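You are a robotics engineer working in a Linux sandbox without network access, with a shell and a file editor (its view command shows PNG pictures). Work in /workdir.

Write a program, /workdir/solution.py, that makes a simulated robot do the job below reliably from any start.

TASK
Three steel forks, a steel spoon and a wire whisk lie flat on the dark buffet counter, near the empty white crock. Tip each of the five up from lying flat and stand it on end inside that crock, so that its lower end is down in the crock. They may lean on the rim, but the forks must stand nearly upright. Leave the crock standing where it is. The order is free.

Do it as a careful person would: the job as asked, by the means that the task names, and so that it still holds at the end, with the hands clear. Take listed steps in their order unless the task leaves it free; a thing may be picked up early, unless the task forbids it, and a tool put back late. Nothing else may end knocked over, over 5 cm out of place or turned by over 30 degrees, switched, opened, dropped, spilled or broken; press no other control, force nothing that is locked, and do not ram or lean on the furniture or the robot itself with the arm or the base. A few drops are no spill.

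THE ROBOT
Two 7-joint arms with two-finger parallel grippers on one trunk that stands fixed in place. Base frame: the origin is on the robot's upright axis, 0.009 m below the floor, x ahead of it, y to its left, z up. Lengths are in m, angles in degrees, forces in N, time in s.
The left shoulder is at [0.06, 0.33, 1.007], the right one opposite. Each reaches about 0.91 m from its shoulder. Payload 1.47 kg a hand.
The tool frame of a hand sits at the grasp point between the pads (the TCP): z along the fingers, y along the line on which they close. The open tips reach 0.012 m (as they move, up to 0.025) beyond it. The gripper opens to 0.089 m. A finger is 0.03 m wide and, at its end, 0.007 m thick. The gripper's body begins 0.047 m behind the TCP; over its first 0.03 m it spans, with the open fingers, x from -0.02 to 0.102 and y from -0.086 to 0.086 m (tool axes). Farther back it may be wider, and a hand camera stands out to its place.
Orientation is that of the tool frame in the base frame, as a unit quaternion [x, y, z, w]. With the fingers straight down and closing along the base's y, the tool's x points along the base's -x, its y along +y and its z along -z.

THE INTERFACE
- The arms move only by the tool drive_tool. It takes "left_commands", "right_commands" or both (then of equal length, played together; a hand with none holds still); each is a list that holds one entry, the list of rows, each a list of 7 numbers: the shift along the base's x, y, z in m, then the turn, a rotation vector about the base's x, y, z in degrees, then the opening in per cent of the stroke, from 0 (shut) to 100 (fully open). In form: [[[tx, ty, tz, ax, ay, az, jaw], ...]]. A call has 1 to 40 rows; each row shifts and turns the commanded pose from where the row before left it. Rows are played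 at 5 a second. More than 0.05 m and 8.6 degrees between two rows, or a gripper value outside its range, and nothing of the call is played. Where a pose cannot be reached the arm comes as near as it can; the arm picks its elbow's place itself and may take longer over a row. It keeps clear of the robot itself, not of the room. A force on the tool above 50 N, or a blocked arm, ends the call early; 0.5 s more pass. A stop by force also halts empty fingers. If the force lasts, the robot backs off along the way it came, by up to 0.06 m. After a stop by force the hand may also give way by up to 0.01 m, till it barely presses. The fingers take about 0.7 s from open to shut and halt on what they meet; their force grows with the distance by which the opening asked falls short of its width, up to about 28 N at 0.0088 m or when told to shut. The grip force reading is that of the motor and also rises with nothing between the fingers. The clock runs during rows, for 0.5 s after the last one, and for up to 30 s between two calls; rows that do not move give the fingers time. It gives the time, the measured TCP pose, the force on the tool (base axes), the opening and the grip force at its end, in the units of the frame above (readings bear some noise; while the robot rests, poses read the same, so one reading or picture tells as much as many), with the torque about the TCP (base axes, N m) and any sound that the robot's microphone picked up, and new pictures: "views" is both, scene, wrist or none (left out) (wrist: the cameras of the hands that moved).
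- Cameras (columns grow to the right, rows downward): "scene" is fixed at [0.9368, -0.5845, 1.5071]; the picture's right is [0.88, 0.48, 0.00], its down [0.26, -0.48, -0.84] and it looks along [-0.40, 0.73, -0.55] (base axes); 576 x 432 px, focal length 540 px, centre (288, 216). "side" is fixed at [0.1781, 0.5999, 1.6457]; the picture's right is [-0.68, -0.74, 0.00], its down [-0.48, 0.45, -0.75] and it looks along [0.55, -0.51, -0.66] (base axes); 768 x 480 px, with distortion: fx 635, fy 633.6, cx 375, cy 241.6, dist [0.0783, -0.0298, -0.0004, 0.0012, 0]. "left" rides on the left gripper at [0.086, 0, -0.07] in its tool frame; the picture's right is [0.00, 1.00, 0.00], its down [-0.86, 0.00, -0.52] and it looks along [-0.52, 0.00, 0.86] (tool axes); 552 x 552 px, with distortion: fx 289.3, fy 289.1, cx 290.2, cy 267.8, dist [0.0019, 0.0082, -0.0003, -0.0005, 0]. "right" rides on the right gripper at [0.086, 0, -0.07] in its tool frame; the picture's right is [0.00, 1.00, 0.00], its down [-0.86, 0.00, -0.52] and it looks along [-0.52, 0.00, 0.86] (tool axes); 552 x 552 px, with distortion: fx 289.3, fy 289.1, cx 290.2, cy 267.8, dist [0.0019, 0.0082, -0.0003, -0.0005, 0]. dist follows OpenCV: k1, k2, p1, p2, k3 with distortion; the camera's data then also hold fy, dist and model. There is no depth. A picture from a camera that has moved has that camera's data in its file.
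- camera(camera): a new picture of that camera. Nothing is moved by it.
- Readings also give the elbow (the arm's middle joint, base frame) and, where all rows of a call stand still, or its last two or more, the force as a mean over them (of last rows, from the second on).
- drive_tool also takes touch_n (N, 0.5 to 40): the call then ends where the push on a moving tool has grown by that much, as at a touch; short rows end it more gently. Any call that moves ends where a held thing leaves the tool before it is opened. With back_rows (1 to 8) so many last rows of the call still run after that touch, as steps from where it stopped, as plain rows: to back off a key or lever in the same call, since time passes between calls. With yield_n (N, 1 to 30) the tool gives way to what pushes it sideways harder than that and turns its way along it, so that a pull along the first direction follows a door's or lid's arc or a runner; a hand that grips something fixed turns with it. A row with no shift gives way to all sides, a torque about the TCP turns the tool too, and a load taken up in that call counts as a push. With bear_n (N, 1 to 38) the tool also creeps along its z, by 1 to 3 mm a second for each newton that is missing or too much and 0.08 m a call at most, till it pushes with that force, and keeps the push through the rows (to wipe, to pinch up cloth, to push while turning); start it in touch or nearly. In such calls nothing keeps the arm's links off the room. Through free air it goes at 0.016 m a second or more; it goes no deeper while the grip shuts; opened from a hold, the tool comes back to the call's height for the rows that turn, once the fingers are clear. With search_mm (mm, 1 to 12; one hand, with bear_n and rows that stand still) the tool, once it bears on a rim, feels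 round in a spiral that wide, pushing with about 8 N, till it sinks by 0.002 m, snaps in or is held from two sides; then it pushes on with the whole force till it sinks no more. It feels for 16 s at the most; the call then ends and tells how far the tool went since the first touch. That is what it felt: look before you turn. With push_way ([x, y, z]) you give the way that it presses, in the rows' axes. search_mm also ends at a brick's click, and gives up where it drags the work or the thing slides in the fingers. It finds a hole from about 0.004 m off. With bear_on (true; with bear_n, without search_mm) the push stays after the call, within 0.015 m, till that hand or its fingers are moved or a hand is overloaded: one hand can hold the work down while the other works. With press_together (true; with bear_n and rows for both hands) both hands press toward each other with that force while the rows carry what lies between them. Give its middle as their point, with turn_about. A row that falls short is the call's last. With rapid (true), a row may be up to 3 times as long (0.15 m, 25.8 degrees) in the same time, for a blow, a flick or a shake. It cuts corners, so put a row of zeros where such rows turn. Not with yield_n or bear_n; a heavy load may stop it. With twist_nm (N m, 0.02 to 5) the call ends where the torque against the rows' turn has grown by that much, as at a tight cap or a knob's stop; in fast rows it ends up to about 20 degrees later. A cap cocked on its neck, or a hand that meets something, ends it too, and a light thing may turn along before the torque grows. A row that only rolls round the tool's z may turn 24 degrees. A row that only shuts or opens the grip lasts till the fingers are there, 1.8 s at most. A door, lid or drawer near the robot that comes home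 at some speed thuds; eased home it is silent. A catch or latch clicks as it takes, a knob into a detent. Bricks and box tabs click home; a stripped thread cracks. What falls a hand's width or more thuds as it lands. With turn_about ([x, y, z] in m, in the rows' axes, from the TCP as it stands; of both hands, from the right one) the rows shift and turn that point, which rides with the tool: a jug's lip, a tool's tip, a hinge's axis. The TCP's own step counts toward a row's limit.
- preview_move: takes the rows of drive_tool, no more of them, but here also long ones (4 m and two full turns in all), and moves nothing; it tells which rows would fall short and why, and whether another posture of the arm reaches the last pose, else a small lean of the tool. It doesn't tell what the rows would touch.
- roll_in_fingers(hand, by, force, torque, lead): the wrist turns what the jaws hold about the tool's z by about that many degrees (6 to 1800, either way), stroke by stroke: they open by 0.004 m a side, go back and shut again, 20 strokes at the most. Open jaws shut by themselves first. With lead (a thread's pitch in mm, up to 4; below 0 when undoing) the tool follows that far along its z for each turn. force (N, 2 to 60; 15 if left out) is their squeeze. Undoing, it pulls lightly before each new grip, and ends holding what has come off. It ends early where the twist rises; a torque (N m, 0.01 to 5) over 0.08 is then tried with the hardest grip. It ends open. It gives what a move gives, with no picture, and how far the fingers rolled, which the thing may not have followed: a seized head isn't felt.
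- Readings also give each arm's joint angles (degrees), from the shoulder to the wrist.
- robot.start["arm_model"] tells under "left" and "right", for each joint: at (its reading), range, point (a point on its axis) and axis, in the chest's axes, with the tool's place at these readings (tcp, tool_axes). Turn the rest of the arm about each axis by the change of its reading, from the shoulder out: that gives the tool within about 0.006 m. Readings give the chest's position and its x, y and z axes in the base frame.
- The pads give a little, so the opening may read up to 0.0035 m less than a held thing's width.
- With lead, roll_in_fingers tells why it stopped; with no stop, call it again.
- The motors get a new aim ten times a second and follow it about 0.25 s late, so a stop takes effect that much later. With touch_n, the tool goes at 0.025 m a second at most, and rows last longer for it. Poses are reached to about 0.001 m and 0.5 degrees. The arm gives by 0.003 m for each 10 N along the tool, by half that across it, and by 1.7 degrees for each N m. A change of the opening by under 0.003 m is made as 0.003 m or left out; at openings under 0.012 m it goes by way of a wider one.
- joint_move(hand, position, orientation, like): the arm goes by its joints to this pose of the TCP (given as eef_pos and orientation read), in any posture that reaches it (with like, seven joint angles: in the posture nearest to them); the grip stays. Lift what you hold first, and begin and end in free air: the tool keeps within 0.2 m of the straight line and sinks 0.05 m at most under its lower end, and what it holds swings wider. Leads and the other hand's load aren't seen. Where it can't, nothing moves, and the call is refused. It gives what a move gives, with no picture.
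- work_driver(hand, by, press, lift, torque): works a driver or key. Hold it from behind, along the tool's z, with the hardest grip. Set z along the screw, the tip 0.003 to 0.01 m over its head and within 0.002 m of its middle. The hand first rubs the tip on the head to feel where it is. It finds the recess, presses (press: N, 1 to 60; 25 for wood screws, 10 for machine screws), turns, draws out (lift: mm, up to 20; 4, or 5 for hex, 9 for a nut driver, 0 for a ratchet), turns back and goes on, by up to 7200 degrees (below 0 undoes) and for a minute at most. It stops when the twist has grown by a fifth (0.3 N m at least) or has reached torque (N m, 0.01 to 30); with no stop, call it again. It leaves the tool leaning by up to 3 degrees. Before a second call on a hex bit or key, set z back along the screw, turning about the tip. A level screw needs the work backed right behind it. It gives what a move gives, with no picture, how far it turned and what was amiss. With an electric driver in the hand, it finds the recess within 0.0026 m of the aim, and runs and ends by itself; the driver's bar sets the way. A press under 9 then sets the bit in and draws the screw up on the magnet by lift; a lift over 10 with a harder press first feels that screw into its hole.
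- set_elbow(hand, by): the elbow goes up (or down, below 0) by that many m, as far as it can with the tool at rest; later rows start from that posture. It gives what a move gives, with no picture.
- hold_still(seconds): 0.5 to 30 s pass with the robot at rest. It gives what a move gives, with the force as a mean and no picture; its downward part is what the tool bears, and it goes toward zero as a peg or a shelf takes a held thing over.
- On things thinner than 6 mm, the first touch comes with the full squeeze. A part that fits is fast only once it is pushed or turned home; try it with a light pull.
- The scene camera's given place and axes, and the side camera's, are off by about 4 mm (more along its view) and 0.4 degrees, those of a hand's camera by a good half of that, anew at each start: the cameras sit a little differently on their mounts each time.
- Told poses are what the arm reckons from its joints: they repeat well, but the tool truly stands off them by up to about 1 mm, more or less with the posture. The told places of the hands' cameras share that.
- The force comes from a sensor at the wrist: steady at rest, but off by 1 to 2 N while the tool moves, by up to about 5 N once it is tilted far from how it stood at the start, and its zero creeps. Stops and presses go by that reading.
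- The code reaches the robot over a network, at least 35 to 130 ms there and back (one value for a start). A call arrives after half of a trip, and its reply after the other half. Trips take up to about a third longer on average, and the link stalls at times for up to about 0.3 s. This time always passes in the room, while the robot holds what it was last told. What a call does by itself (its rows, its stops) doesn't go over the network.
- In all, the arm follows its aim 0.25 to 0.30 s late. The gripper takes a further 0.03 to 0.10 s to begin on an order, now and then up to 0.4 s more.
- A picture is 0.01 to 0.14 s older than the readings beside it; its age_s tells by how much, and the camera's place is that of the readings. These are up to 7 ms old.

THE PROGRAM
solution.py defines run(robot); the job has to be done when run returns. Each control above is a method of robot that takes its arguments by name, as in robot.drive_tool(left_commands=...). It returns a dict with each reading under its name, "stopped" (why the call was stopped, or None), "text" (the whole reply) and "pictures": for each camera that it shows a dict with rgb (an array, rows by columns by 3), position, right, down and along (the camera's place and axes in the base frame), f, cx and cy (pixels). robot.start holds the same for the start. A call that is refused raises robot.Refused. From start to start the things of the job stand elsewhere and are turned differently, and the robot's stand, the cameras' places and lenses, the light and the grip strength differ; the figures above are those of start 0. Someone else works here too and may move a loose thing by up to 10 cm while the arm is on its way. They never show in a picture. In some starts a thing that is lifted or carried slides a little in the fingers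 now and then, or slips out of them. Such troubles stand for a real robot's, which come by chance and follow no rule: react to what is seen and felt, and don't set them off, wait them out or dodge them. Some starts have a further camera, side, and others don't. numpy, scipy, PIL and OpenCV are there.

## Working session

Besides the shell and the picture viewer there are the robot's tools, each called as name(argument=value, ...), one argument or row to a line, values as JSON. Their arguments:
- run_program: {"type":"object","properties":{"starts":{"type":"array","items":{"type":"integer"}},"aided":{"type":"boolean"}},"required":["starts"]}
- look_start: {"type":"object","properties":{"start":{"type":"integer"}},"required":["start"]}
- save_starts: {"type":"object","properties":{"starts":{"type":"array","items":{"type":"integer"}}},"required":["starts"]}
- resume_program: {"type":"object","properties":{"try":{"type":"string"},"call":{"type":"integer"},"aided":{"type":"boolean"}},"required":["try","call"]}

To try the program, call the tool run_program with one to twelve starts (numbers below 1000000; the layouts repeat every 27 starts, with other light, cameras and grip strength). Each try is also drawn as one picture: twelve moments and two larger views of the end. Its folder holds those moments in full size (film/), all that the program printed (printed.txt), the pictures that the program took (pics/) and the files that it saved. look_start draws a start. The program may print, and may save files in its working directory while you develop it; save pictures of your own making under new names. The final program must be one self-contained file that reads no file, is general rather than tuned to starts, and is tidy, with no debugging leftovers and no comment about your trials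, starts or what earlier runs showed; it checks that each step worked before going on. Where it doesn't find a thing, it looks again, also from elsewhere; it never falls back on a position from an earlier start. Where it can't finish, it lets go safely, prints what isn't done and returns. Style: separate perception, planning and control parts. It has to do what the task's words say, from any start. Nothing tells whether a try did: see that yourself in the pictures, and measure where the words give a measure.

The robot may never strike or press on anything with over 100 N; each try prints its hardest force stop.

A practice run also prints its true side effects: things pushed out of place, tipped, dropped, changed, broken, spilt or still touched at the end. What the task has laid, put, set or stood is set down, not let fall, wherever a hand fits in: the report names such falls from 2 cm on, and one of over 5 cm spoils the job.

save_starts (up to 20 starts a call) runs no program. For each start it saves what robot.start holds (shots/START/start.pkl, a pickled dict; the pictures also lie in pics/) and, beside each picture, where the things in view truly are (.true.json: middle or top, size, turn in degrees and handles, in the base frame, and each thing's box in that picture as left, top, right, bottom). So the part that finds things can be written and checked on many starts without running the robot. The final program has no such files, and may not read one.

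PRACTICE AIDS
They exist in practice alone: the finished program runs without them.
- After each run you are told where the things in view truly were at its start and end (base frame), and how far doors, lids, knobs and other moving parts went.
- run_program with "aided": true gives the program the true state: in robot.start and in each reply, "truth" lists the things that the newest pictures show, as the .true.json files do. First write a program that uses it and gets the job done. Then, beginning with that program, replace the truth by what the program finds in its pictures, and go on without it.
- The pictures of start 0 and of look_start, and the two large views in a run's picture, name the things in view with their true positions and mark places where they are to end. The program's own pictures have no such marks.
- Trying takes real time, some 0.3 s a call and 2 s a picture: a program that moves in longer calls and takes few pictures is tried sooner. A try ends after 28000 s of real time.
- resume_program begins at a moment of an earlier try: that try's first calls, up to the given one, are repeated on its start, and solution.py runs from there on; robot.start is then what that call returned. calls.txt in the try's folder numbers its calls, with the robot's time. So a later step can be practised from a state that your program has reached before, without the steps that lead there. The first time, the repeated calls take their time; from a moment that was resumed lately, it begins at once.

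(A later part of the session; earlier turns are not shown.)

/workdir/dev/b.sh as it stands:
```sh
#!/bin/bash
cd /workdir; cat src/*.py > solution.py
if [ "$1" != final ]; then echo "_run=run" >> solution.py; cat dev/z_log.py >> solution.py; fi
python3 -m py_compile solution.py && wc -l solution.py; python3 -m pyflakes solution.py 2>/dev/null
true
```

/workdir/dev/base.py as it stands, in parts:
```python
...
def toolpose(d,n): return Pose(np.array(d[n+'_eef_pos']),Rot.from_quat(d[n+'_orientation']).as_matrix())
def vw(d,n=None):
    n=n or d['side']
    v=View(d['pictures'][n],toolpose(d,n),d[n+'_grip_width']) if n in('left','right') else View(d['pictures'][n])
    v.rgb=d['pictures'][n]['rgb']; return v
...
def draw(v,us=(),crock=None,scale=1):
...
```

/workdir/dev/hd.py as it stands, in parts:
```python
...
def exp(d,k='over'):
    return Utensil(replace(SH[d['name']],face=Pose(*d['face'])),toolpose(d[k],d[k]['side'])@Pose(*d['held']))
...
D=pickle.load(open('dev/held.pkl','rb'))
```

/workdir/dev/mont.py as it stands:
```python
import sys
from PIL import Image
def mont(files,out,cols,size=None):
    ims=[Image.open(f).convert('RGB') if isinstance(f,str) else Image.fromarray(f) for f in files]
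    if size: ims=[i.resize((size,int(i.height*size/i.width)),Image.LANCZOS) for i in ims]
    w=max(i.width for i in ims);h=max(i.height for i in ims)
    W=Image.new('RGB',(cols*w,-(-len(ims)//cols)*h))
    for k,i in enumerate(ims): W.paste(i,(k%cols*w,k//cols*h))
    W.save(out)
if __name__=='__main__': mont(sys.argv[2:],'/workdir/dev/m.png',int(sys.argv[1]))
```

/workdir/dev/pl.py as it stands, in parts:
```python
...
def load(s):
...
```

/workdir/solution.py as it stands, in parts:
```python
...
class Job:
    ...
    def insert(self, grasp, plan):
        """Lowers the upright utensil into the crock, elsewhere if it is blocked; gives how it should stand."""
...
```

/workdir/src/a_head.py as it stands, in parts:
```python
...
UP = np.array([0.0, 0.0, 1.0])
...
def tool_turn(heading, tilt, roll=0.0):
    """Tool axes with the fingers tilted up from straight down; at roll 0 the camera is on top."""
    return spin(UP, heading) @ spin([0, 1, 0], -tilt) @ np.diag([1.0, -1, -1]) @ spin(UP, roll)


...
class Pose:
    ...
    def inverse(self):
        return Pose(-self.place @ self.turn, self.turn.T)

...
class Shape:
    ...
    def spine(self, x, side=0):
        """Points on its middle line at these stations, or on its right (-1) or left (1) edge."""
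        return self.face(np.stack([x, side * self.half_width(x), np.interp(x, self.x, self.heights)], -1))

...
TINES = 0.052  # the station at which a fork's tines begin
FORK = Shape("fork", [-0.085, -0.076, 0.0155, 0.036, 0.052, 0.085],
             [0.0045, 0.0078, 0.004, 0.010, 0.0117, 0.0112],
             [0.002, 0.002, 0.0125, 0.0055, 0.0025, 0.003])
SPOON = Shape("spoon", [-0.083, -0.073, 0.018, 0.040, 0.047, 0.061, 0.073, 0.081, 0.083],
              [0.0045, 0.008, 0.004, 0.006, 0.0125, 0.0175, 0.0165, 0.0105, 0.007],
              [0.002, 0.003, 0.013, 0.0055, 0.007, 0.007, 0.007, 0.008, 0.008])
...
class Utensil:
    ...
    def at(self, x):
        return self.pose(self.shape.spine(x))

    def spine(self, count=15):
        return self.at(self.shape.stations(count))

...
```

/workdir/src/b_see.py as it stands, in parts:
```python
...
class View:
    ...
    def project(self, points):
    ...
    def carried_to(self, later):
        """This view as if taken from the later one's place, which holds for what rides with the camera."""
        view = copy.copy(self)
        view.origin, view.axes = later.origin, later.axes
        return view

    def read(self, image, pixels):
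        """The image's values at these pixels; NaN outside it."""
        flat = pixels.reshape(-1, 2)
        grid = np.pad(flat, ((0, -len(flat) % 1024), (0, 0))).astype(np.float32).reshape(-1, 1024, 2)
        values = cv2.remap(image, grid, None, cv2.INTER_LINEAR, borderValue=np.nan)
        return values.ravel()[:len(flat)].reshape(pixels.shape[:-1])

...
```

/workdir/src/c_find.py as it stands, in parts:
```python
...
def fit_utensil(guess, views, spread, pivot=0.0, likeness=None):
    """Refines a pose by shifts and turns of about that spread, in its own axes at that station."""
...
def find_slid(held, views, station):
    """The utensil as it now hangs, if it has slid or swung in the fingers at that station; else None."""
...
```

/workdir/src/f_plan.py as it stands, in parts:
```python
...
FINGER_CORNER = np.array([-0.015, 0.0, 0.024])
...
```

View /tmp/m.png

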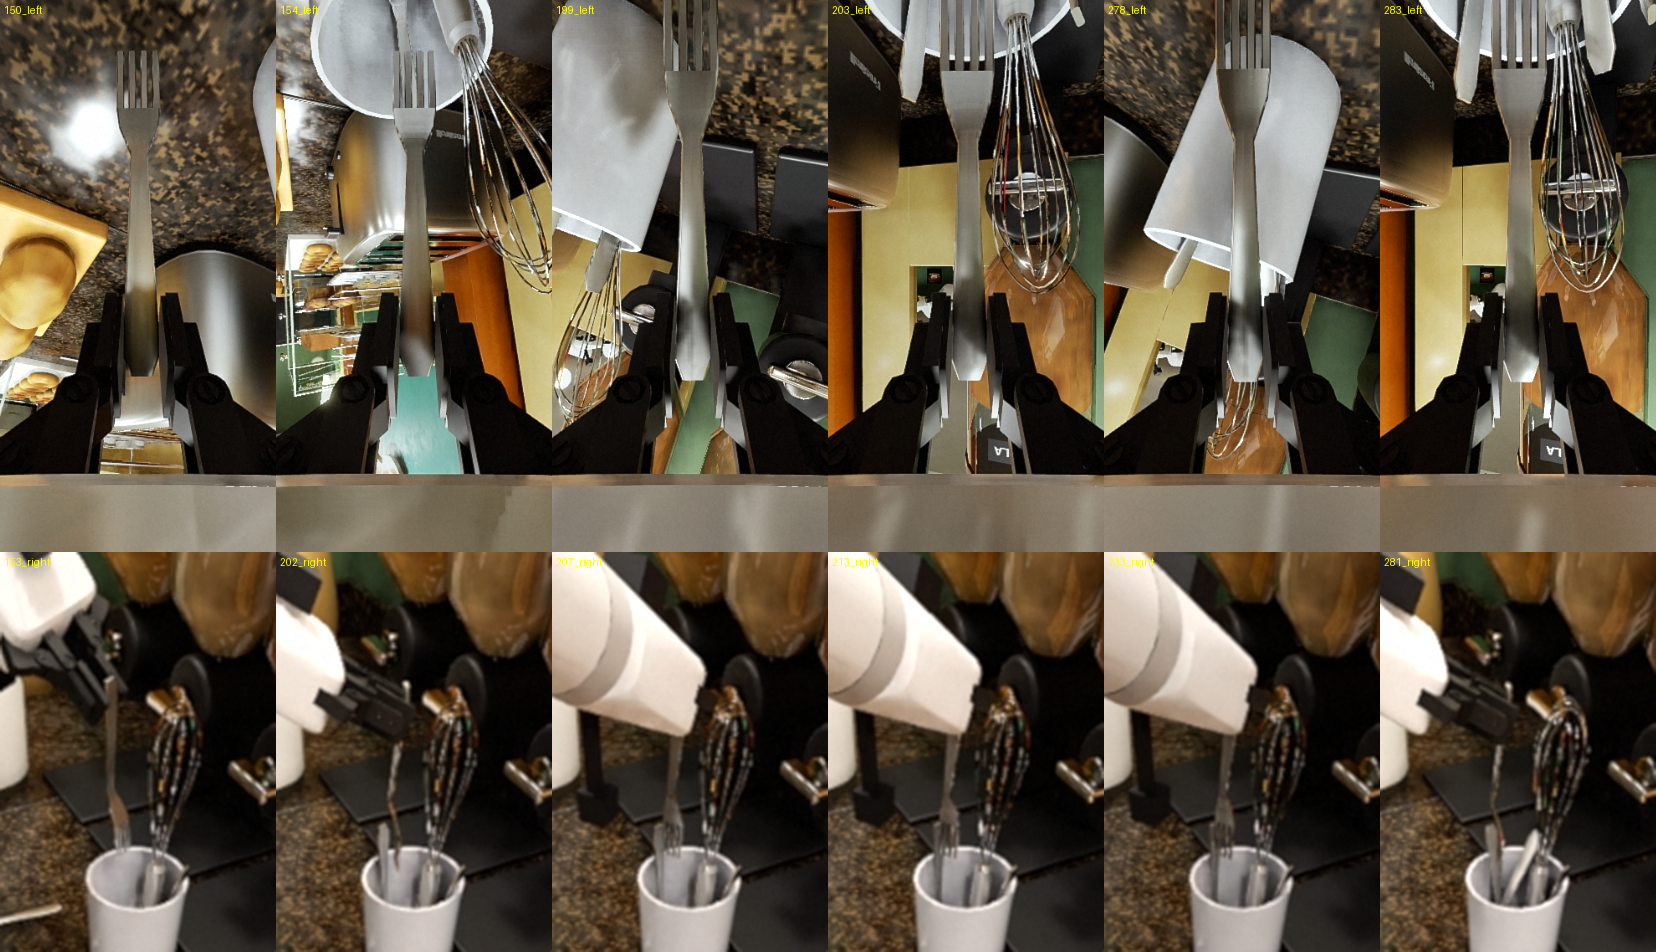

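```bash
cd /workdir && cat dev/hd.py; cat dev/z_log.py; python - <<'E'
import pickle,sys
sys.path.insert(0,'/workdir')
import solution
try:
    h=pickle.load(open('dev/held.pkl','rb'));print(type(h),len(h)); print({k:type(v) for k,v in h[0].items()} if isinstance(h[0],dict) else [type(x) for x in h[0]])
except Exception as e: print(e)
E
```

```text
exec(open('dev/base.py').read())
def build():
    D=[]
    for run in sorted(glob.glob('runs/058_*')):
        L=pickle.load(open(run+'/log.pkl','rb')); pics={c:x for n,c,x in L if n=='pic'}
        for n,c,x in L:
            if n=='tipped': tp=pics[c]
            if n=='over': D.append(dict(x,id=f'{run[-4:]}:{c}',over=pics[c],tipped=tp,watch=pics[c+1]))
    L=pickle.load(open('runs/055_start1065/log.pkl','rb'))
    d=[x for n,c,x in L if n=='inspect' and c==177][0]; pic=[x for n,c,x in L if n=='pic' and c==177][0]
    (nm,p,t,s),stn=d['held'][0]; h=toolpose(pic,'left').inverse()@Pose(p,t); o=lambda r:pickle.load(open(f'runs/{r}_start1065/one.pkl','rb'))
    D.append(dict(id='slid',name='fork',face=(np.zeros(3),np.eye(3)),held=(h.place,h.turn),station=stn,over=o('057'),tipped=o('056'),watch=pic))
    pickle.dump(D,open('dev/held.pkl','wb'))
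def exp(d,k='over'):
    return Utensil(replace(SH[d['name']],face=Pose(*d['face'])),toolpose(d[k],d[k]['side'])@Pose(*d['held']))
if not os.path.exists('dev/held.pkl'): build()
D=pickle.load(open('dev/held.pkl','rb'))

# ---- dev logging ----
import pickle, traceback, time
_REC=[]; _T={}
def _truth():
    T=_T.get('t',[]); return '; '.join(f"{t['name'][:2]} {t['centre']} y{t['yaw']:.0f} t{t['tilt']} {t['foot_top_z']}" for t in T if t['name'] in('fork','spoon','whisk') and (t['tilt']>2 or t['foot_top_z'][1]>0.93))
class _Spy:
    def __init__(s,r): s.r=r; s.start=r.start; s.Refused=r.Refused
    def __getattr__(s,n):
        def f(**k):
            try: r=getattr(s.r,n)(**k)
            except s.Refused as e: print('# REFUSED',n,e); raise
            _T['n']=_T.get('n',0)+1
            if 'truth' in r: _T['t']=r['truth']
            side=k.get('hand') or k.get('camera') or ('left' if 'left_commands' in k else 'right')
            if side+'_joint angles' in r and n!='preview_move':
                if n=='drive_tool': _T.setdefault('rows',[]).append((_T['n'],side,k,_T.get('q'+side),{a:r[side+a] for a in('_joint angles','_eef_pos','_orientation','_elbow')},r['stopped'],r['time']-_T.get('time',0))); pickle.dump(_T['rows'],open('rows.pkl','wb'))
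                _T['q'+side]={a:r[side+a] for a in('_joint angles','_eef_pos','_orientation','_elbow')}
            if n=='preview_move': _T.setdefault('pv',r); pickle.dump({a:b for a,b in _T['pv'].items() if a!='pictures'},open('pv.pkl','wb'))
            _T['time']=r.get('time',_T.get('time',0))
            if r.get('pictures'): r['side']=side; _REC.append(('pic',_T['n'],r))
            if side+'_eef_pos' in r: print('     ',_T['n'],n[:5],side[0],{a:b for a,b in k.items() if a in('touch_n','bear_n','views')},'t',r['time'],r[side+'_eef_pos'],'F',r[side+'_force'],'w',r[side+'_grip_width'],'q',np.round(r[side+'_joint angles']).astype(int).tolist(),np.round(np.array(k['like'])-r[side+'_joint angles']).astype(int).tolist() if 'like' in k and np.abs(np.array(k['like'])-r[side+'_joint angles']).max()>3 else '',(r['stopped'] or '')[:90])
            if n=='preview_move' and 'every row' not in r['text']: print('# PREVIEW',r['text'][:300].replace('\n',' '))
            if 'leant' in r['text']: print('# LEANT',[l for l in r['text'].split('\n') if 'leant' in l])
            now={f"{t['name'][:2]} {t['centre']} y{t['yaw']:.0f} t{t['tilt']}" for t in _T.get('t',[]) if t['name'] in('fork','spoon','whisk','cutlery crock')}
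            if now-_T.get('old',set()): print('      0      >','; '.join(now-_T.get('old',set())))
            _T['old']=now|{o for o in _T.get('old',set()) if o.endswith('t0')}
            return r
        return f
def _wrap(cls,name,after=None):
    old=getattr(cls,name)
    def new(self,*a,**k):
        try:
            r=old(self,*a,**k)
        finally:
            if cls is Job: _REC.append((name,_T.get('n'),_state(self,a)))
        if after: print('#',name,after(self,r,*a).replace('array','').replace('np.float64','').replace('np.float32','').replace('(','').replace(')','').replace('.,','').replace('.]',']'))
        return r
    setattr(cls,name,new)
def _u(u): return (u.shape.name,u.pose.place.copy(),u.pose.turn.copy(),u.score)
def _state(j,a):
    s=j.scene; g=[x for x in a if isinstance(x,Grasp)]
    return dict(crock=s.crock.copy(),counter=(s.counter.place.copy(),s.counter.turn),lying=[_u(u) for u in s.lying],standing=[_u(u) for u in s.standing],held=[(_u(Utensil(x.held.shape,j.arm.tool@x.held.pose,x.held.score)),x.station) for x in g],truth=_T.get('t'),outward=j.planner.outward,q=j.arm.posture)
def _err(u):
    c=u.pose([0,0,0.027 if u.shape is WHISK else 0.007]); T=[t for t in _T.get('t',[]) if t['name']==u.shape.name]
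    if not T: return ''
    t=min(T,key=lambda t:np.linalg.norm(t['centre']-c)); return f"{np.round(1e3*(c-t['centre'])).astype(int)} t{t['tilt']}"
def _d(u): return f"{u.shape.name[0]} {np.round(u.pose.place,3).tolist()} {heading_of(u.pose.turn[:,0]):.0f} s{u.score:.2f}{'E' if u.shape.on_edge else 'O' if u.shape.turned_over else ''}"
for _n in('survey',): _wrap(Job,_n,lambda j,r,*a:f"crock {np.round(j.scene.crock,4)} edge {np.round(j.scene.counter.inverse()(j.scene.crock)[0],3)} {heading_of(j.scene.counter.turn[:,0]):.0f} "+' | '.join(map(_d,j.scene.lying)))
_wrap(Job,'slide',lambda j,r,g,l:f'{g.held.shape.name} st {g.station} by {np.round(l.tool.place-g.tool.place,3)}'); _wrap(Job,'aim'); _wrap(Job,'advance')
def _pk(j,r,u,g): _T['held']=g.held.pose; return f"{_d(u)} aim - st {g.station:.3f} w {j.arm.width} {_err(Utensil(u.shape,j.arm.tool@g.held.pose))}"
_wrap(Job,'pick',_pk)
def _in(j,r,g,e):
    d=_T['held'].inverse()@g.held.pose; c=g.held.shape.spine(g.station)
    return f"{r} crock {_T['cs']} score {g.held.score:.2f} shift {np.round((d(c)-c)*1000)} turn {np.round(Rot.from_matrix(d.turn).as_rotvec(degrees=True))} err {_err(Utensil(g.held.shape,j.arm.tool@g.held.pose))}"
_wrap(Job,'inspect',_in)
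_wrap(Job,'confirm',lambda j,r,*a:f"{_stance(j,a[0])} dz {_T.get('dz',0):.0f} {(round(j.scene.standing[-1].score,2),np.round(1e3*(j.scene.standing[-1].at(0.0)-a[0].at(0.0))))} "+' | '.join(u.shape.name[0]+_err(u) for u in j.scene.standing))
_cs=crock_shift
def crock_shift(*a):
    s=_cs(*a); _T['cs']=np.round(s*1e3,1); return s
_lo=Job.lower
def _lower(j,plan):
    r=_lo(j,plan); _T['dz']=1e3*(j.arm.tool.place[2]-plan.way_over[-1].place[2]); _T['hd']=heading_of(plan.way_in[1].turn[:,2])-j.planner.outward; _T['cost']=plan.cost
    if not r: print('# BLOCKED',round(_T['dz']))
    return r
Job.lower=_lower
def _stance(j,u):
    lo,hi=u.at(u.shape.foot),u.at(-u.shape.foot)
    return np.round([wrap(heading_of(hi-j.scene.crock)-j.planner.outward),_T['hd'],np.degrees(np.arccos(unit(hi-lo)[2])),75,0,_T['cost']*(_T['cost']>12)]).astype(int).tolist()
def run(robot):
    spy=_Spy(robot); _REC.append(('start',0,robot.start))
    try: _run(spy)
    except Exception: print('# CRASH',traceback.format_exc())
    pickle.dump(_REC,open('log.pkl','wb'))
    print('\n'*3000)
<class 'list'> 49
{'name': <class 'str'>, 'face': <class 'tuple'>, 'held': <class 'tuple'>, 'station': <class 'float'>, 'id': <class 'str'>, 'over': <class 'dict'>, 'tipped': <class 'dict'>, 'watch': <class 'dict'>}
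```

```bash
cd /workdir && cat dev/base.py; python - <<'E'
exec(open('/workdir/dev/hd.py').read())
for d in D:
    t=d['held'][1]
    print(d['id'],d['name'],np.round(d['held'][0],4),np.round(np.degrees(np.arcsin(t[2,0])),1),d['over'][d['over']['side']+'_grip_width'], np.round(d['face'][1][2,2],2))
E
```

```text
import pickle,json,glob,time,sys,os
sys.path.insert(0,'/workdir/dev')
from mont import mont
exec(''.join(open(f).read() for f in sorted(glob.glob('/workdir/src/*.py'))))
SH={'fork':FORK,'spoon':SPOON,'whisk':WHISK}
def toolpose(d,n): return Pose(np.array(d[n+'_eef_pos']),Rot.from_quat(d[n+'_orientation']).as_matrix())
def vw(d,n=None):
    n=n or d['side']
    v=View(d['pictures'][n],toolpose(d,n),d[n+'_grip_width']) if n in('left','right') else View(d['pictures'][n])
    v.rgb=d['pictures'][n]['rgb']; return v
def truths(T):
    c=[t for t in T if t['name']=='cutlery crock']; C=np.array([*c[0]['centre'][:2],c[0]['foot_top_z'][0]]) if c else None
    U=[]
    for t in T:
        if t['name'] in SH:
            p=np.array([*t['centre'][:2],t['foot_top_z'][0] if C is None else C[2]])
            if t['name']=='whisk': p[:2]=(np.array(t['handles'][0])+0.079*level(t['yaw']))[:2]
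            U.append(Utensil(SH[t['name']],Pose(p,spin(UP,t['yaw']))))
    return C,U
def err(u,U):
    c=[t for t in U if t.shape is u.shape]
    if not c: return 'none'
    t=min(c,key=lambda t:np.linalg.norm(t.pose.place-u.pose.place)); d=t.pose.inverse()@u.pose
    return f"{u.shape.name[0]} {u.score:.2f} {np.round(d.place*1000).astype(int)} {heading_of(d.turn[:,0]):.0f}"
def draw(v,us=(),crock=None,scale=1):
    im=v.rgb.copy(); im[v.clear==0]=im[v.clear==0]//2+np.array([0,0,70],np.uint8); im=cv2.resize(im,None,fx=scale,fy=scale,interpolation=cv2.INTER_CUBIC)
    def dots(P,col):
        for p in (v.project(P)+0.5)*scale-0.5: cv2.circle(im,tuple(np.round(p*4).astype(int).tolist()),5,col,-1,shift=2)
    for u in us:
        if u.shape is WHISK:
            x=WHISK.stations(50); s=unit(np.cross(u.pose.turn[:,0],u.pose.place-v.origin))
            for k in(-1,1): dots(u.at(x)+k*np.outer(WHISK.half_width(x),s),(0,255,0))
        else: dots(u.pose(outline(u.shape,40)[0]),(255,0,0) if u.shape is FORK else (255,0,255))
    if crock is not None:
        for z in(0,CROCK_HEIGHT): dots(crock+z*UP+CROCK_RADIUS*level(np.arange(0,360,10.)),(0,200,255))
    return im
1148:51 spoon [0.0426 0.     0.0683] 45.0 0.0168 1.0
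1148:159 fork [0.0446 0.     0.0691] 45.0 0.0168 1.0
1148:203 fork [0.0446 0.     0.0691] 45.0 0.0168 1.0
1148:247 fork [0.0446 0.     0.0691] 45.0 0.0168 1.0
1149:71 spoon [ 0.0426 -0.      0.0683] 45.0 0.0168 1.0
1149:143 fork [ 0.0446 -0.      0.0691] 45.0 0.0168 1.0
1149:186 fork [0.0446 0.     0.0691] 45.0 0.0168 1.0
1149:230 fork [0.0446 0.     0.0691] 45.0 0.0168 1.0
1150:50 spoon [0.0426 0.     0.0683] 45.0 0.0167 1.0
1150:124 fork [0.0446 0.     0.0691] 45.0 0.0167 1.0
1150:169 fork [0.0446 0.     0.0691] 45.0 0.0167 1.0
1150:214 fork [0.0446 0.     0.0691] 45.0 0.0167 1.0
1151:49 spoon [0.0426 0.     0.0683] 45.0 0.0169 1.0
1151:121 fork [0.0446 0.     0.0691] 45.0 0.0169 1.0
1151:165 fork [0.0446 0.     0.0691] 45.0 0.0169 1.0
1151:210 fork [0.0446 0.     0.0691] 45.0 0.0169 1.0
1152:50 spoon [0.0426 0.     0.0683] 45.0 0.0168 1.0
1152:120 fork [0.0446 0.     0.0691] 45.0 0.0168 1.0
1152:164 fork [0.0446 0.     0.0691] 45.0 0.0168 1.0
1152:209 fork [0.0446 0.     0.0691] 45.0 0.0168 1.0
1153:51 spoon [ 0.0426 -0.      0.0683] 45.0 0.0168 1.0
1153:120 fork [0.0496 0.     0.0615] 38.0 0.0168 1.0
1153:164 fork [ 0.0446 -0.      0.0691] 45.0 0.0168 1.0
1153:209 fork [0.0446 0.     0.0691] 45.0 0.0168 1.0
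1154:51 spoon [ 0.0426 -0.      0.0683] 45.0 0.0167 1.0
1154:122 fork [0.0446 0.     0.0691] 45.0 0.0167 1.0
1154:240 fork [0.0446 0.     0.0691] 45.0 0.0167 1.0
1154:557 fork [0.0446 0.     0.068 ] 45.0 0.0167 -0.99
1155:72 spoon [ 0.0475 -0.      0.0609] 38.0 0.0168 1.0
1155:162 fork [0.0446 0.     0.0691] 45.0 0.0168 1.0
1155:205 fork [0.0496 0.     0.0615] 38.0 0.0165 1.0
1155:248 fork [0.0446 0.     0.0691] 45.0 0.0168 1.0
1157:51 spoon [0.0426 0.     0.0683] 45.0 0.0168 1.0
1157:121 fork [0.0446 0.     0.0691] 45.0 0.0168 1.0
1157:165 fork [0.0542 0.     0.0521] 30.0 0.0168 1.0
1157:211 fork [0.0446 0.     0.0691] 45.0 0.0168 1.0
1165:98 spoon [ 0.0426 -0.      0.0683] 45.0 0.0168 1.0
1165:176 fork [0.0446 0.     0.0691] 45.0 0.0168 1.0
1165:204 fork [0.0446 0.     0.0691] 45.0 0.0165 1.0
1165:247 fork [0.0446 0.     0.0691] 45.0 0.0168 1.0
1169:50 spoon [0.0426 0.     0.0683] 45.0 0.0168 1.0
1169:124 fork [0.0446 0.     0.0691] 45.0 0.0168 1.0
1169:184 fork [0.0446 0.     0.0691] 45.0 0.0168 1.0
1169:228 fork [ 0.0446 -0.      0.0691] 45.0 0.0168 1.0
1171:51 spoon [0.0426 0.     0.0683] 45.0 0.0167 1.0
1171:122 fork [0.0446 0.     0.0691] 45.0 0.0167 1.0
1171:166 fork [0.0496 0.     0.0615] 38.0 0.0167 1.0
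1171:212 fork [0.0446 0.     0.0691] 45.0 0.0167 1.0
slid fork [ 0.05   -0.      0.0618] 38.0 0.0168 1.0
```

```bash
cd /workdir && python - <<'E'
exec(open('/workdir/dev/hd.py').read())
for d in D[::4]:
    o=d['over']; s=o['side']; T=toolpose(o,s); p=o['pictures'][s]
    print(d['id'],s,np.round(T.inverse()(p['position']),4),np.round(np.array([p[k] for k in('right','down','along')])@T.turn,3).tolist())
E
for d in runs/059_*; do echo $d $(ls $d/pics | grep png | sed 's/.png//; s/_left/l/; s/_right/r/' | tr '\n' ' '); done
```

```text
1148:51 right [ 0.0855 -0.0005 -0.0706] [[0.0, 1.0, 0.0], [-0.856, 0.001, -0.516], [-0.516, -0.0, 0.856]]
1149:71 left [ 0.0858 -0.0003 -0.0692] [[0.002, 1.0, -0.001], [-0.857, 0.001, -0.516], [-0.516, 0.002, 0.857]]
1150:50 left [ 0.0859 -0.0001 -0.0692] [[0.002, 1.0, 0.001], [-0.856, 0.002, -0.517], [-0.517, 0.0, 0.856]]
1151:49 left [ 0.0859 -0.0004 -0.0694] [[-0.001, 1.0, -0.0], [-0.856, -0.001, -0.516], [-0.516, -0.0, 0.856]]
1152:50 left [ 0.0868 -0.0003 -0.0688] [[0.002, 1.0, -0.001], [-0.857, 0.001, -0.516], [-0.516, 0.002, 0.857]]
1153:51 left [ 0.0859  0.     -0.0691] [[-0.0, 1.0, 0.002], [-0.855, 0.001, -0.519], [-0.519, -0.002, 0.855]]
1154:51 left [ 0.0861 -0.0003 -0.0691] [[0.002, 1.0, 0.0], [-0.856, 0.001, -0.518], [-0.518, 0.001, 0.856]]
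1155:72 left [ 0.0856  0.0001 -0.0695] [[0.001, 1.0, -0.002], [-0.856, -0.0, -0.516], [-0.517, 0.002, 0.856]]
1157:51 left [ 0.0859 -0.0001 -0.0692] [[-0.0, 1.0, 0.0], [-0.855, -0.0, -0.519], [-0.519, -0.0, 0.855]]
1165:98 right [ 0.0854 -0.0006 -0.0712] [[0.0, 1.0, 0.001], [-0.857, 0.001, -0.516], [-0.516, -0.001, 0.857]]
1169:50 right [ 0.086  -0.0006 -0.0708] [[0.003, 1.0, 0.0], [-0.856, 0.003, -0.517], [-0.517, 0.001, 0.856]]
1171:51 left [ 0.0858 -0.0002 -0.0694] [[-0.002, 1.0, -0.003], [-0.856, -0.003, -0.517], [-0.517, 0.001, 0.856]]
slid left [ 0.0861 -0.0001 -0.0693] [[-0.001, 1.0, 0.0], [-0.857, -0.001, -0.516], [-0.516, -0.001, 0.857]]
runs/059_start1188 000l 000r 000_scene 000_side 002l 005r 007r 010l 012l 014l 017l 018r 022l 025l 031l 050l 059l 062r 063l 077l 080l 084l 093l 096r 097l 101r 102l 113l 116l 121l 138l 146l 150r 151l 162l 165l 170l 176l 178l 180l 182l 183r 189l 205l 213l 216r 217l 228l 231l 236l 252l 260l 263r 264l 275l 277l
runs/059_start1189 000l 000r 000_scene 000_side 002l 005r 007r 010l 012l 015l 017l 018r 023l 025l 032l 039l 041l 044l 046l 047r 052l 054l 061l 071l 073l 075l 078l 079r 083l 085l 091l 099l 102l 104l 106l 107r 111l 113l 119l 128l 130l 133l 135l 136r 139l 142l 155l 157l 159l 161l 162r 166l 168l 174l 190l 198l 201r 202l 213l 215l 218l 227l 230r 231l 243l 246l 251l 267l 274l 277r 278l 289l 292l 297l 313l 320l 323r 324l 335l 337l 342l 358l 366l 369r 370l 381l 383l
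runs/059_start1190 000l 000r 000_scene 000_side 002l 005r 007r 010l 012l 014l 017l 018r 022l 025l 031l 038l 040l 043l 045l 046r 049l 052l 058l 076l 093l 118l 120l 122l 124l 125r 131l 148l 156l 159r 160l 172l 174l 177l 185l 188r 189l 192r 194l 204l 206l 211l 219l 222r 223l 234l 237l 242l 249l 253r 254l 265l 267l 272l 280l 283r 284l 296l 298l
runs/059_start1191 000l 000r 000_scene 000_side 002l 005r 007r 010l 012l 015l 017l 018r 022l 026l 033l 052l 061l 064r 066l 080l 083l 087l 095l 099r 100l 103r 104l 116l 120l 126l 143l 151l 154r 155l 167l 170l 176l 192l 200l 203r 204l 218l 221l 226l 243l 250l 253r 254l 267l 270l
runs/059_start1192 000l 000r 000_scene 000_side 002l 005r 007l 011r 013r 016r 018r 019l 022r 024r 032r 049r 069r 078r 081l 082r 095r 097r 101r 118r 128r 131l 132r 135l 136r 150r 152r 158r 165r 169l 170r 182r 184r 189r 206r 213r 216l 218r 229r 231r 236r 252r 260r 263l 264r 275r 277r
runs/059_start1193 000l 000r 000_scene 000_side 002l 005r 007r 010l 012l 014l 017l 018r 022l 025l 032l 051l 060l 063r 064l 079l 081l 085l 095l 098r 099l 103r 104l 118l 120l 126l 143l 151l 154r 155l 167l 169l 175l 191l 199l 202r 203l 215l 217l 222l 239l 246l 249r 250l 262l 265l
runs/059_start1194 000l 000r 000_scene 000_side 002l 005r 007r 010l 012l 014l 017l 018r 022l 025l 032l 038l 041l 043l 045l 047r 051l 055l 062l 080l 089l 092r 093l 106l 109l 113l 122l 125r 126l 140l 143l 149l 165l 173l 176r 177l 189l 192l 198l 214l 222l 225r 226l 240l 243l 248l 264l 272l 274l 276l 278l 279r 285l 292l 295r 296l 308l 311l
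runs/059_start1195 000l 000r 000_scene 000_side 002l 005r 008r 010l 013l 015l 017l 019r 022l 025l 032l 051l 060l 063r 064l 079l 082l 086l 094l 098r 099l 102r 103l 115l 119l 125l 142l 150l 153r 154l 166l 169l 175l 191l 199l 202r 203l 216l 219l 224l 240l 248l 251r 252l 264l 268l
runs/059_start1196 000l 000r 000_scene 000_side 002l 005r 007l 010r 012r 014r 017r 018l 022r 025r 032r 051r 060r 063l 065r 079r 082r 086r 095r 098l 099r 113r 115r 121r 139r 147r 150l 151r 163r 166r 172r 188r 196r 199l 200r 213r 216r 221r 238r 247r 249r 252r 254r 255l 261r 277r 284r 287l 288r 299r 301r
runs/059_start1197 000l 000r 000_scene 000_side 002l 005r 007r 010l 012l 014l 017l 018r 022l 026l 033l 052l 061l 064r 065l 080l 083l 087l 095l 099r 100l 112l 116l 122l 139l 147l 150r 151l 163l 166l 172l 188l 196l 199r 200l 212l 215l 221l 237l 245l 248r 249l 261l 264l
runs/059_start1198 000l 000r 000_scene 000_side 002l 005r 007r 010l 012l 014l 017l 018r 022l 026l 033l 053l 062l 065r 066l 080l 084l 088l 098l 101r 102l 116l 119l 125l 142l 150l 153r 154l 166l 169l 174l 191l 199l 202r 203l 207r 208l 213r 214l 220r 221l 226r 227l 233r 234l 246l 249l 255l 271l 278l 281r 283l 296l 299l
runs/059_start1199 000l 000r 000_scene 000_side 002l 005r 007r 010l 012l 014l 017l 018r 021l 023l 030l 050l 059l 062r 064l 078l 081l 085l 089l 092l 094l 096l 097r 101l 109l 113r 114l 126l 129l 135l 152l 160l 163r 164l 176l 179l 184l 201l 208l 212r 213l 225l 228l 233l 250l 257l 260r 261l 273l 276l
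```

```bash
cd /workdir && cat > dev/hd2.py <<'E'
exec(open('/workdir/dev/hd.py').read())
from PIL import Image
CAM={'left':[0.0859,-0.0002,-0.0692],'right':[0.0856,-0.0006,-0.0708]}; AX=np.array([[0,1,0],[-0.856,0,-0.517],[-0.517,0,0.856]])
def load(path,w=0.0168):
    side=path[:-4].split('_')[-1]; p=json.load(open(path[:-4]+'.json')); p['rgb']=np.array(Image.open(path).convert('RGB'))
    R=Rot.from_matrix(np.array([p[k] for k in('right','down','along')]).T@AX)
    return {'side':side,'pictures':{side:p},side+'_eef_pos':np.array(p['position'])-R.apply(CAM[side]),side+'_orientation':R.as_quat(),side+'_grip_width':w}
def nominal(shape,tilt):
    u=Utensil(shape,Pose(np.zeros(3),np.eye(3))); st=shape.x[0]+0.011; turn=tool_turn(0,tilt)
    tool=Pose(u.at(st)-0.0125*UP-turn@FINGER_CORNER,turn); h=tool.inverse()@u.pose
    return dict(name=shape.name,face=(np.zeros(3),np.eye(3)),held=(h.place,h.turn),station=st,tilt=tilt)
def build2(pattern):
    E=[]
    for run in sorted(glob.glob(pattern)):
        P=sorted(p for p in glob.glob(run+'/pics/*.png') if p.endswith(('left.png','right.png'))); S=[p[:-4].split('_')[-1] for p in P]; N=[int(os.path.basename(p)[:3]) for p in P]
        own=max(set(S),key=S.count); k=0
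        for i in range(8,len(P)-2):
            if S[i-1]==S[i]==own and S[i+1]!=own and N[i+2]-N[i+1]<=2 and N[i+1]-N[i]>=2:
                k+=1
                if k==2: continue
                c=[dict(nominal(SPOON if k==1 else FORK,t),id=f'{run[-4:]}:{N[i+2]}',over=load(P[i+2]),tipped=load(P[i]),watch=load(P[i+1],0.0887)) for t in(45,38,30)]
                sc=[]
                for d in c:
                    o=vw(d['over']); sc.append(fit_utensil(exp(d),[o,vw(d['tipped']).carried_to(o)],np.array([0.002,0.001,0.002,0,0.5,0.5]),d['station'],held_likeness).score)
                E.append(c[np.argmax(sc)]); print(E[-1]['id'],E[-1]['name'],E[-1]['tilt'],np.round(sc,2))
    return E
E
python - <<'E'
exec(open('/workdir/dev/hd2.py').read())
E=build2('runs/059_*'); pickle.dump(E,open('dev/held2.pkl','wb'))
for d in E:
    o=vw(d['over']); views=[o,vw(d['tipped']).carried_to(o)]; h=exp(d)
    s=find_slid(h,views,d['station'])
    if s: 
        r=h.pose.inverse()@s.pose; c=h.shape.spine(d['station'])
        print('ALARM',d['id'],d['name'],d['tilt'],round(s.score,2),np.round((r(c)-c)*1000),np.round(Rot.from_matrix(r.turn).as_rotvec(degrees=True)))
E
```

```text
1188:63 spoon 30 [1.46 1.65 1.71]
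1188:151 fork 38 [2.27 2.55 2.31]
1188:217 fork 38 [2.12 2.36 2.23]
1188:264 fork 38 [2.47 2.68 2.46]
1189:202 spoon 38 [1.52 1.71 1.55]
1189:278 fork 38 [2.16 2.32 1.97]
1189:324 fork 38 [2.49 2.72 2.34]
1189:370 fork 38 [2.28 2.37 2.14]
1190:160 spoon 45 [1.65 1.54 1.37]
1190:223 fork 45 [2.43 2.21 2.27]
1190:254 fork 30 [1.78 2.46 2.57]
1190:284 fork 45 [2.23 2.1  1.94]
1191:66 spoon 45 [1.71 1.62 1.44]
1191:155 fork 45 [2.53 2.29 2.2 ]
1191:204 fork 45 [2.13 2.09 1.75]
1191:254 fork 45 [2.3  2.06 1.5 ]
1192:82 spoon 45 [1.76 1.56 1.44]
1192:170 fork 45 [2.26 2.14 2.02]
1192:218 fork 45 [2.4  2.24 1.76]
1192:264 fork 45 [2.22 2.11 1.95]
1193:64 spoon 45 [1.66 1.52 1.41]
1193:155 fork 45 [2.47 2.28 1.41]
1193:203 fork 30 [1.81 2.13 2.3 ]
1193:250 fork 45 [2.4  2.2  1.42]
1194:93 spoon 45 [1.68 1.46 1.35]
1194:177 fork 45 [2.23 1.7  1.4 ]
1194:226 fork 38 [2.06 2.21 2.04]
1194:296 fork 45 [2.26 1.88 1.3 ]
1195:64 spoon 45 [1.64 1.55 1.39]
1195:154 fork 45 [2.47 2.01 1.49]
1195:203 fork 38 [2.37 2.47 1.64]
1195:252 fork 45 [2.34 2.1  1.48]
1196:65 spoon 45 [1.71 1.55 1.4 ]
1196:151 fork 45 [2.5  1.96 1.34]
1196:200 fork 45 [2.02 2.   1.16]
1196:288 fork 45 [2.23 1.92 1.42]
1197:65 spoon 45 [1.74 1.62 1.43]
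1197:151 fork 45 [2.47 2.06 1.19]
1197:200 fork 38 [2.38 2.41 1.7 ]
1197:249 fork 45 [2.27 2.19 1.44]
1198:66 spoon 45 [1.62 1.48 1.3 ]
1198:154 fork 45 [2.41 2.13 1.42]
1198:203 fork 30 [1.7  2.31 2.33]
1198:283 fork 30 [1.74 2.18 2.27]
1199:64 spoon 45 [1.73 1.62 1.39]
1199:164 fork 45 [2.55 2.31 1.21]
1199:213 fork 45 [2.22 2.02 1.4 ]
1199:261 fork 45 [2.43 2.28 1.38]
ALARM 1198:203 fork 30 2.42 [ 2. -1. -1.] [0. 6. 1.]
```

```bash
cd /workdir && cat dev/mont.py; python - <<'E'
exec(open('/workdir/dev/hd2.py').read())
E=pickle.load(open('dev/held2.pkl','rb'))
ims=[]
for i in('1198:203','1198:154','1197:200'):
    d=[d for d in E if d['id']==i][0]
    o=vw(d['over']); views=[o,vw(d['tipped']).carried_to(o)]; h=exp(d)
    s=find_slid(h,views,d['station']) or fit_utensil(h,views,np.array([0.003, 0.0015, 0.003, 0, 2.5, 1]),d['station'],held_likeness)
    for u in(h,s):
        im=draw(o,[u],scale=2)
        for p in (o.project(u.pose(FORK.spine(np.full(5,TINES),np.linspace(-1,1,5))))+0.5)*2: cv2.circle(im,tuple(np.round(p).astype(int).tolist()),2,(0,255,0),-1)
        ims.append(im[:900,460:700])
Image.fromarray(np.hstack(ims)).save('/tmp/m.png')
E
```

```text
import sys
from PIL import Image
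def mont(files,out,cols,size=None):
    ims=[Image.open(f).convert('RGB') if isinstance(f,str) else Image.fromarray(f) for f in files]
    if size: ims=[i.resize((size,int(i.height*size/i.width)),Image.LANCZOS) for i in ims]
    w=max(i.width for i in ims);h=max(i.height for i in ims)
    W=Image.new('RGB',(cols*w,-(-len(ims)//cols)*h))
    for k,i in enumerate(ims): W.paste(i,(k%cols*w,k//cols*h))
    W.save(out)
if __name__=='__main__': mont(sys.argv[2:],'/workdir/dev/m.png',int(sys.argv[1]))
```

View /tmp/m.png

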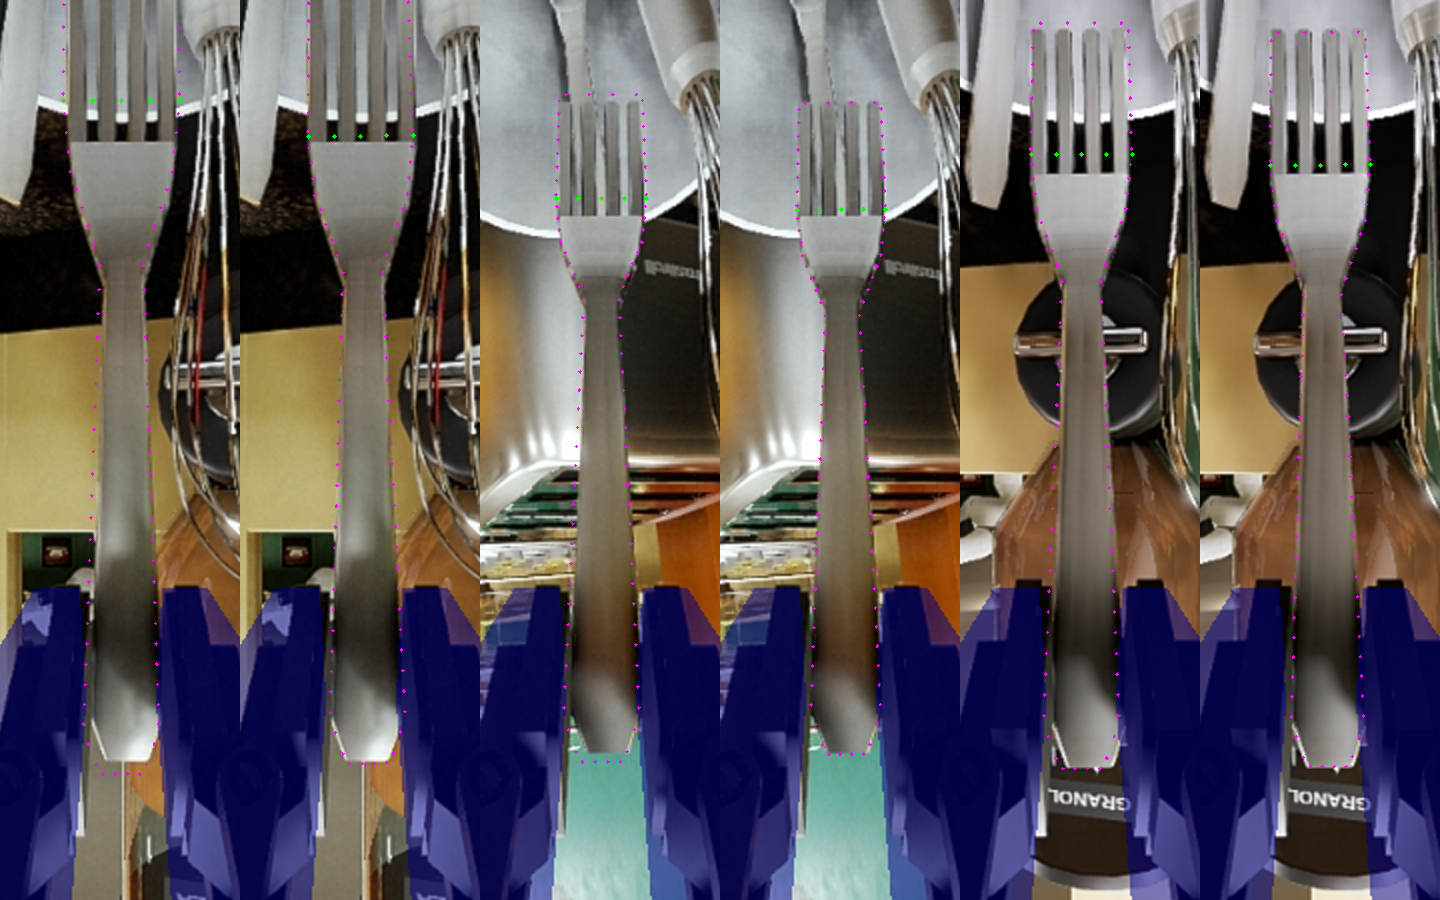

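```bash
cd /workdir && dev/b.sh
```

```text
1675 solution.py
```

run_program(
  starts=[1198,1189,1194],
  aided=true,
)

```text
start 1198: the program ran to its end; ended at 453 s after 232 calls; force stops 0; side effects: none; picture: runs/060_start1198/film.png
truly, at the start (base frame, m): fork middle [0.605, 0.049, 0.853], turned -17.0 degrees; fork middle [0.612, 0.137, 0.853], turned -4.0 degrees; fork middle [0.667, 0.231, 0.853], turned 178.0 degrees; spoon middle [0.642, -0.049, 0.853], turned 153.0 degrees; cutlery crock middle [0.777, 0.078, 0.914], turned -90.0 degrees; whisk middle [0.674, 0.345, 0.873], turned -166.0 degrees; serving tongs middle [0.542, -0.304, 0.889], turned -90.0 degrees; bread loaf middle [0.647, -0.228, 0.91], turned -91.0 degrees
truly, at the end (base frame, m): fork middle [0.768, 0.119, 0.936], turned -71.0 degrees; fork middle [0.747, 0.05, 0.936], turned 31.0 degrees; fork middle [0.737, 0.088, 0.935], turned -18.0 degrees; spoon middle [0.797, 0.046, 0.934], turned 123.0 degrees; cutlery crock middle [0.777, 0.078, 0.914], turned -90.0 degrees; whisk middle [0.814, 0.09, 0.997], turned 13.0 degrees; serving tongs middle [0.542, -0.304, 0.889], turned -90.0 degrees; bread loaf middle [0.635, -0.404, 0.91], turned -91.0 degrees; butter portion middle [0.856, -0.531, 1.193], turned -95.0 degrees; bread loaf middle [0.647, -0.228, 0.91], turned -91.0 degrees; bread board middle [0.591, -0.313, 0.86], turned -90.0 degrees; peanut butter portion middle [0.854, -0.591, 1.194], turned -93.0 degrees
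truly, parts that move: milk jug lid turns from 0 (shut) to 85 (open) degrees: -0 at the start, -0 to -0 on the way, -0 at the end; cereal-side toaster cancel button slides from 0 (shut) to 2 (open) mm: -0 at the start, -0 to -0 on the way, -0 at the end; cereal-side toaster browning dial turns from 0 (shut) to 250 (open) degrees: 100 at the start, 100 to 100 on the way, 100 at the end; granola dispenser knob turns from 0 (shut) to 360 (open) degrees: -0 at the start, -0 to -0 on the way, -0 at the end; oat rings dispenser knob turns from 0 (shut) to 360 (open) degrees: -0 at the start, -0 to -0 on the way, -0 at the end; cereal cabinet drawer slides from 0 (shut) to 400 (open) mm: 0 at the start, 0 to 0 on the way, 0 at the end; corn flakes dispenser knob turns from 0 (shut) to 360 (open) degrees: -0 at the start, -0 to -0 on the way, -0 at the end; cereal-side toaster lever slides from 0 (shut) to 76 (open) mm: -0 at the start, -0 to -0 on the way, -0 at the end

start 1189: the program ran to its end; ended at 457 s after 227 calls; force stops 0; side effects: none; picture: runs/060_start1189/film.png
truly, at the start (base frame, m): fork middle [0.669, 0.014, 0.855], turned 178.0 degrees; fork middle [0.649, 0.102, 0.855], turned -3.0 degrees; fork middle [0.643, 0.17, 0.855], turned -26.0 degrees; spoon middle [0.67, -0.075, 0.855], turned 4.0 degrees; cutlery crock middle [0.829, 0.093, 0.916], turned -3.0 degrees; whisk middle [0.711, 0.313, 0.875], turned -168.0 degrees; serving tongs middle [0.586, -0.34, 0.892], turned -89.0 degrees
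truly, at the end (base frame, m): fork middle [0.788, 0.103, 0.938], turned -18.0 degrees; fork middle [0.797, 0.065, 0.938], turned 33.0 degrees; fork middle [0.814, 0.132, 0.938], turned -66.0 degrees; spoon middle [0.846, 0.058, 0.936], turned 123.0 degrees; cutlery crock middle [0.829, 0.093, 0.916], turned -3.0 degrees; whisk middle [0.867, 0.091, 0.998], turned -3.0 degrees; serving tongs middle [0.586, -0.34, 0.892], turned -89.0 degrees; bread loaf middle [0.69, -0.263, 0.913], turned -90.0 degrees; bread loaf middle [0.681, -0.438, 0.913], turned -90.0 degrees; bread board middle [0.636, -0.348, 0.863], turned -89.0 degrees
truly, parts that move: milk jug lid turns from 0 (shut) to 85 (open) degrees: -0 at the start, -0 to -0 on the way, -0 at the end; cereal-side toaster cancel button slides from 0 (shut) to 2 (open) mm: -0 at the start, -0 to -0 on the way, -0 at the end; cereal-side toaster browning dial turns from 0 (shut) to 250 (open) degrees: 100 at the start, 100 to 100 on the way, 100 at the end; granola dispenser knob turns from 0 (shut) to 360 (open) degrees: -0 at the start, -0 to -0 on the way, -0 at the end; oat rings dispenser knob turns from 0 (shut) to 360 (open) degrees: -0 at the start, -0 to -0 on the way, -0 at the end; cereal cabinet drawer slides from 0 (shut) to 400 (open) mm: 0 at the start, 0 to 0 on the way, 0 at the end; corn flakes dispenser knob turns from 0 (shut) to 360 (open) degrees: -0 at the start, -0 to -0 on the way, -0 at the end; cereal-side toaster lever slides from 0 (shut) to 76 (open) mm: -0 at the start, -0 to -0 on the way, -0 at the end

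start 1194: the program ran to its end; ended at 543 s after 276 calls; force stops 0; side effects: none; picture: runs/060_start1194/film.png
truly, at the start (base frame, m): fork middle [0.645, 0.095, 0.852], turned -4.0 degrees; crock top [0.811, 0.13, 0.851], turned 76.0 degrees; fork middle [0.649, 0.165, 0.852], turned -4.0 degrees; fork middle [0.669, 0.237, 0.852], turned -8.0 degrees; spoon middle [0.636, 0.006, 0.852], turned -4.0 degrees; cutlery crock middle [0.811, 0.13, 0.913], turned 76.0 degrees; whisk middle [0.742, 0.358, 0.872], turned 151.0 degrees; serving tongs middle [0.581, -0.276, 0.888], turned -90.0 degrees; bread loaf middle [0.686, -0.2, 0.909], turned -91.0 degrees; bread board middle [0.63, -0.285, 0.859], turned -90.0 degrees
truly, at the end (base frame, m): fork middle [0.801, 0.169, 0.935], turned -67.0 degrees; crock top [0.812, 0.129, 0.851], turned 78.0 degrees; fork middle [0.783, 0.101, 0.934], turned 27.0 degrees; fork middle [0.773, 0.138, 0.934], turned -22.0 degrees; spoon middle [0.834, 0.096, 0.933], turned 122.0 degrees; cutlery crock middle [0.812, 0.129, 0.913], turned 78.0 degrees; whisk middle [0.85, 0.161, 0.994], turned 89.0 degrees; serving tongs middle [0.581, -0.276, 0.888], turned -90.0 degrees; bread loaf middle [0.674, -0.376, 0.909], turned -91.0 degrees; bread loaf middle [0.686, -0.2, 0.909], turned -91.0 degrees; bread board middle [0.63, -0.285, 0.859], turned -90.0 degrees
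truly, parts that move: milk jug lid turns from 0 (shut) to 85 (open) degrees: -0 at the start, -0 to -0 on the way, -0 at the end; cereal-side toaster cancel button slides from 0 (shut) to 2 (open) mm: -0 at the start, -0 to -0 on the way, -0 at the end; cereal-side toaster browning dial turns from 0 (shut) to 250 (open) degrees: 100 at the start, 100 to 100 on the way, 100 at the end; granola dispenser knob turns from 0 (shut) to 360 (open) degrees: -0 at the start, -0 to -0 on the way, -0 at the end; oat rings dispenser knob turns from 0 (shut) to 360 (open) degrees: -0 at the start, -0 to -0 on the way, -0 at the end; cereal cabinet drawer slides from 0 (shut) to 400 (open) mm: 35.8 at the start, 35.8 to 35.8 on the way, 35.8 at the end; corn flakes dispenser knob turns from 0 (shut) to 360 (open) degrees: -0 at the start, -0 to -0 on the way, -0 at the end; cereal-side toaster lever slides from 0 (shut) to 76 (open) mm: -0 at the start, -0 to -0 on the way, -0 at the end
```

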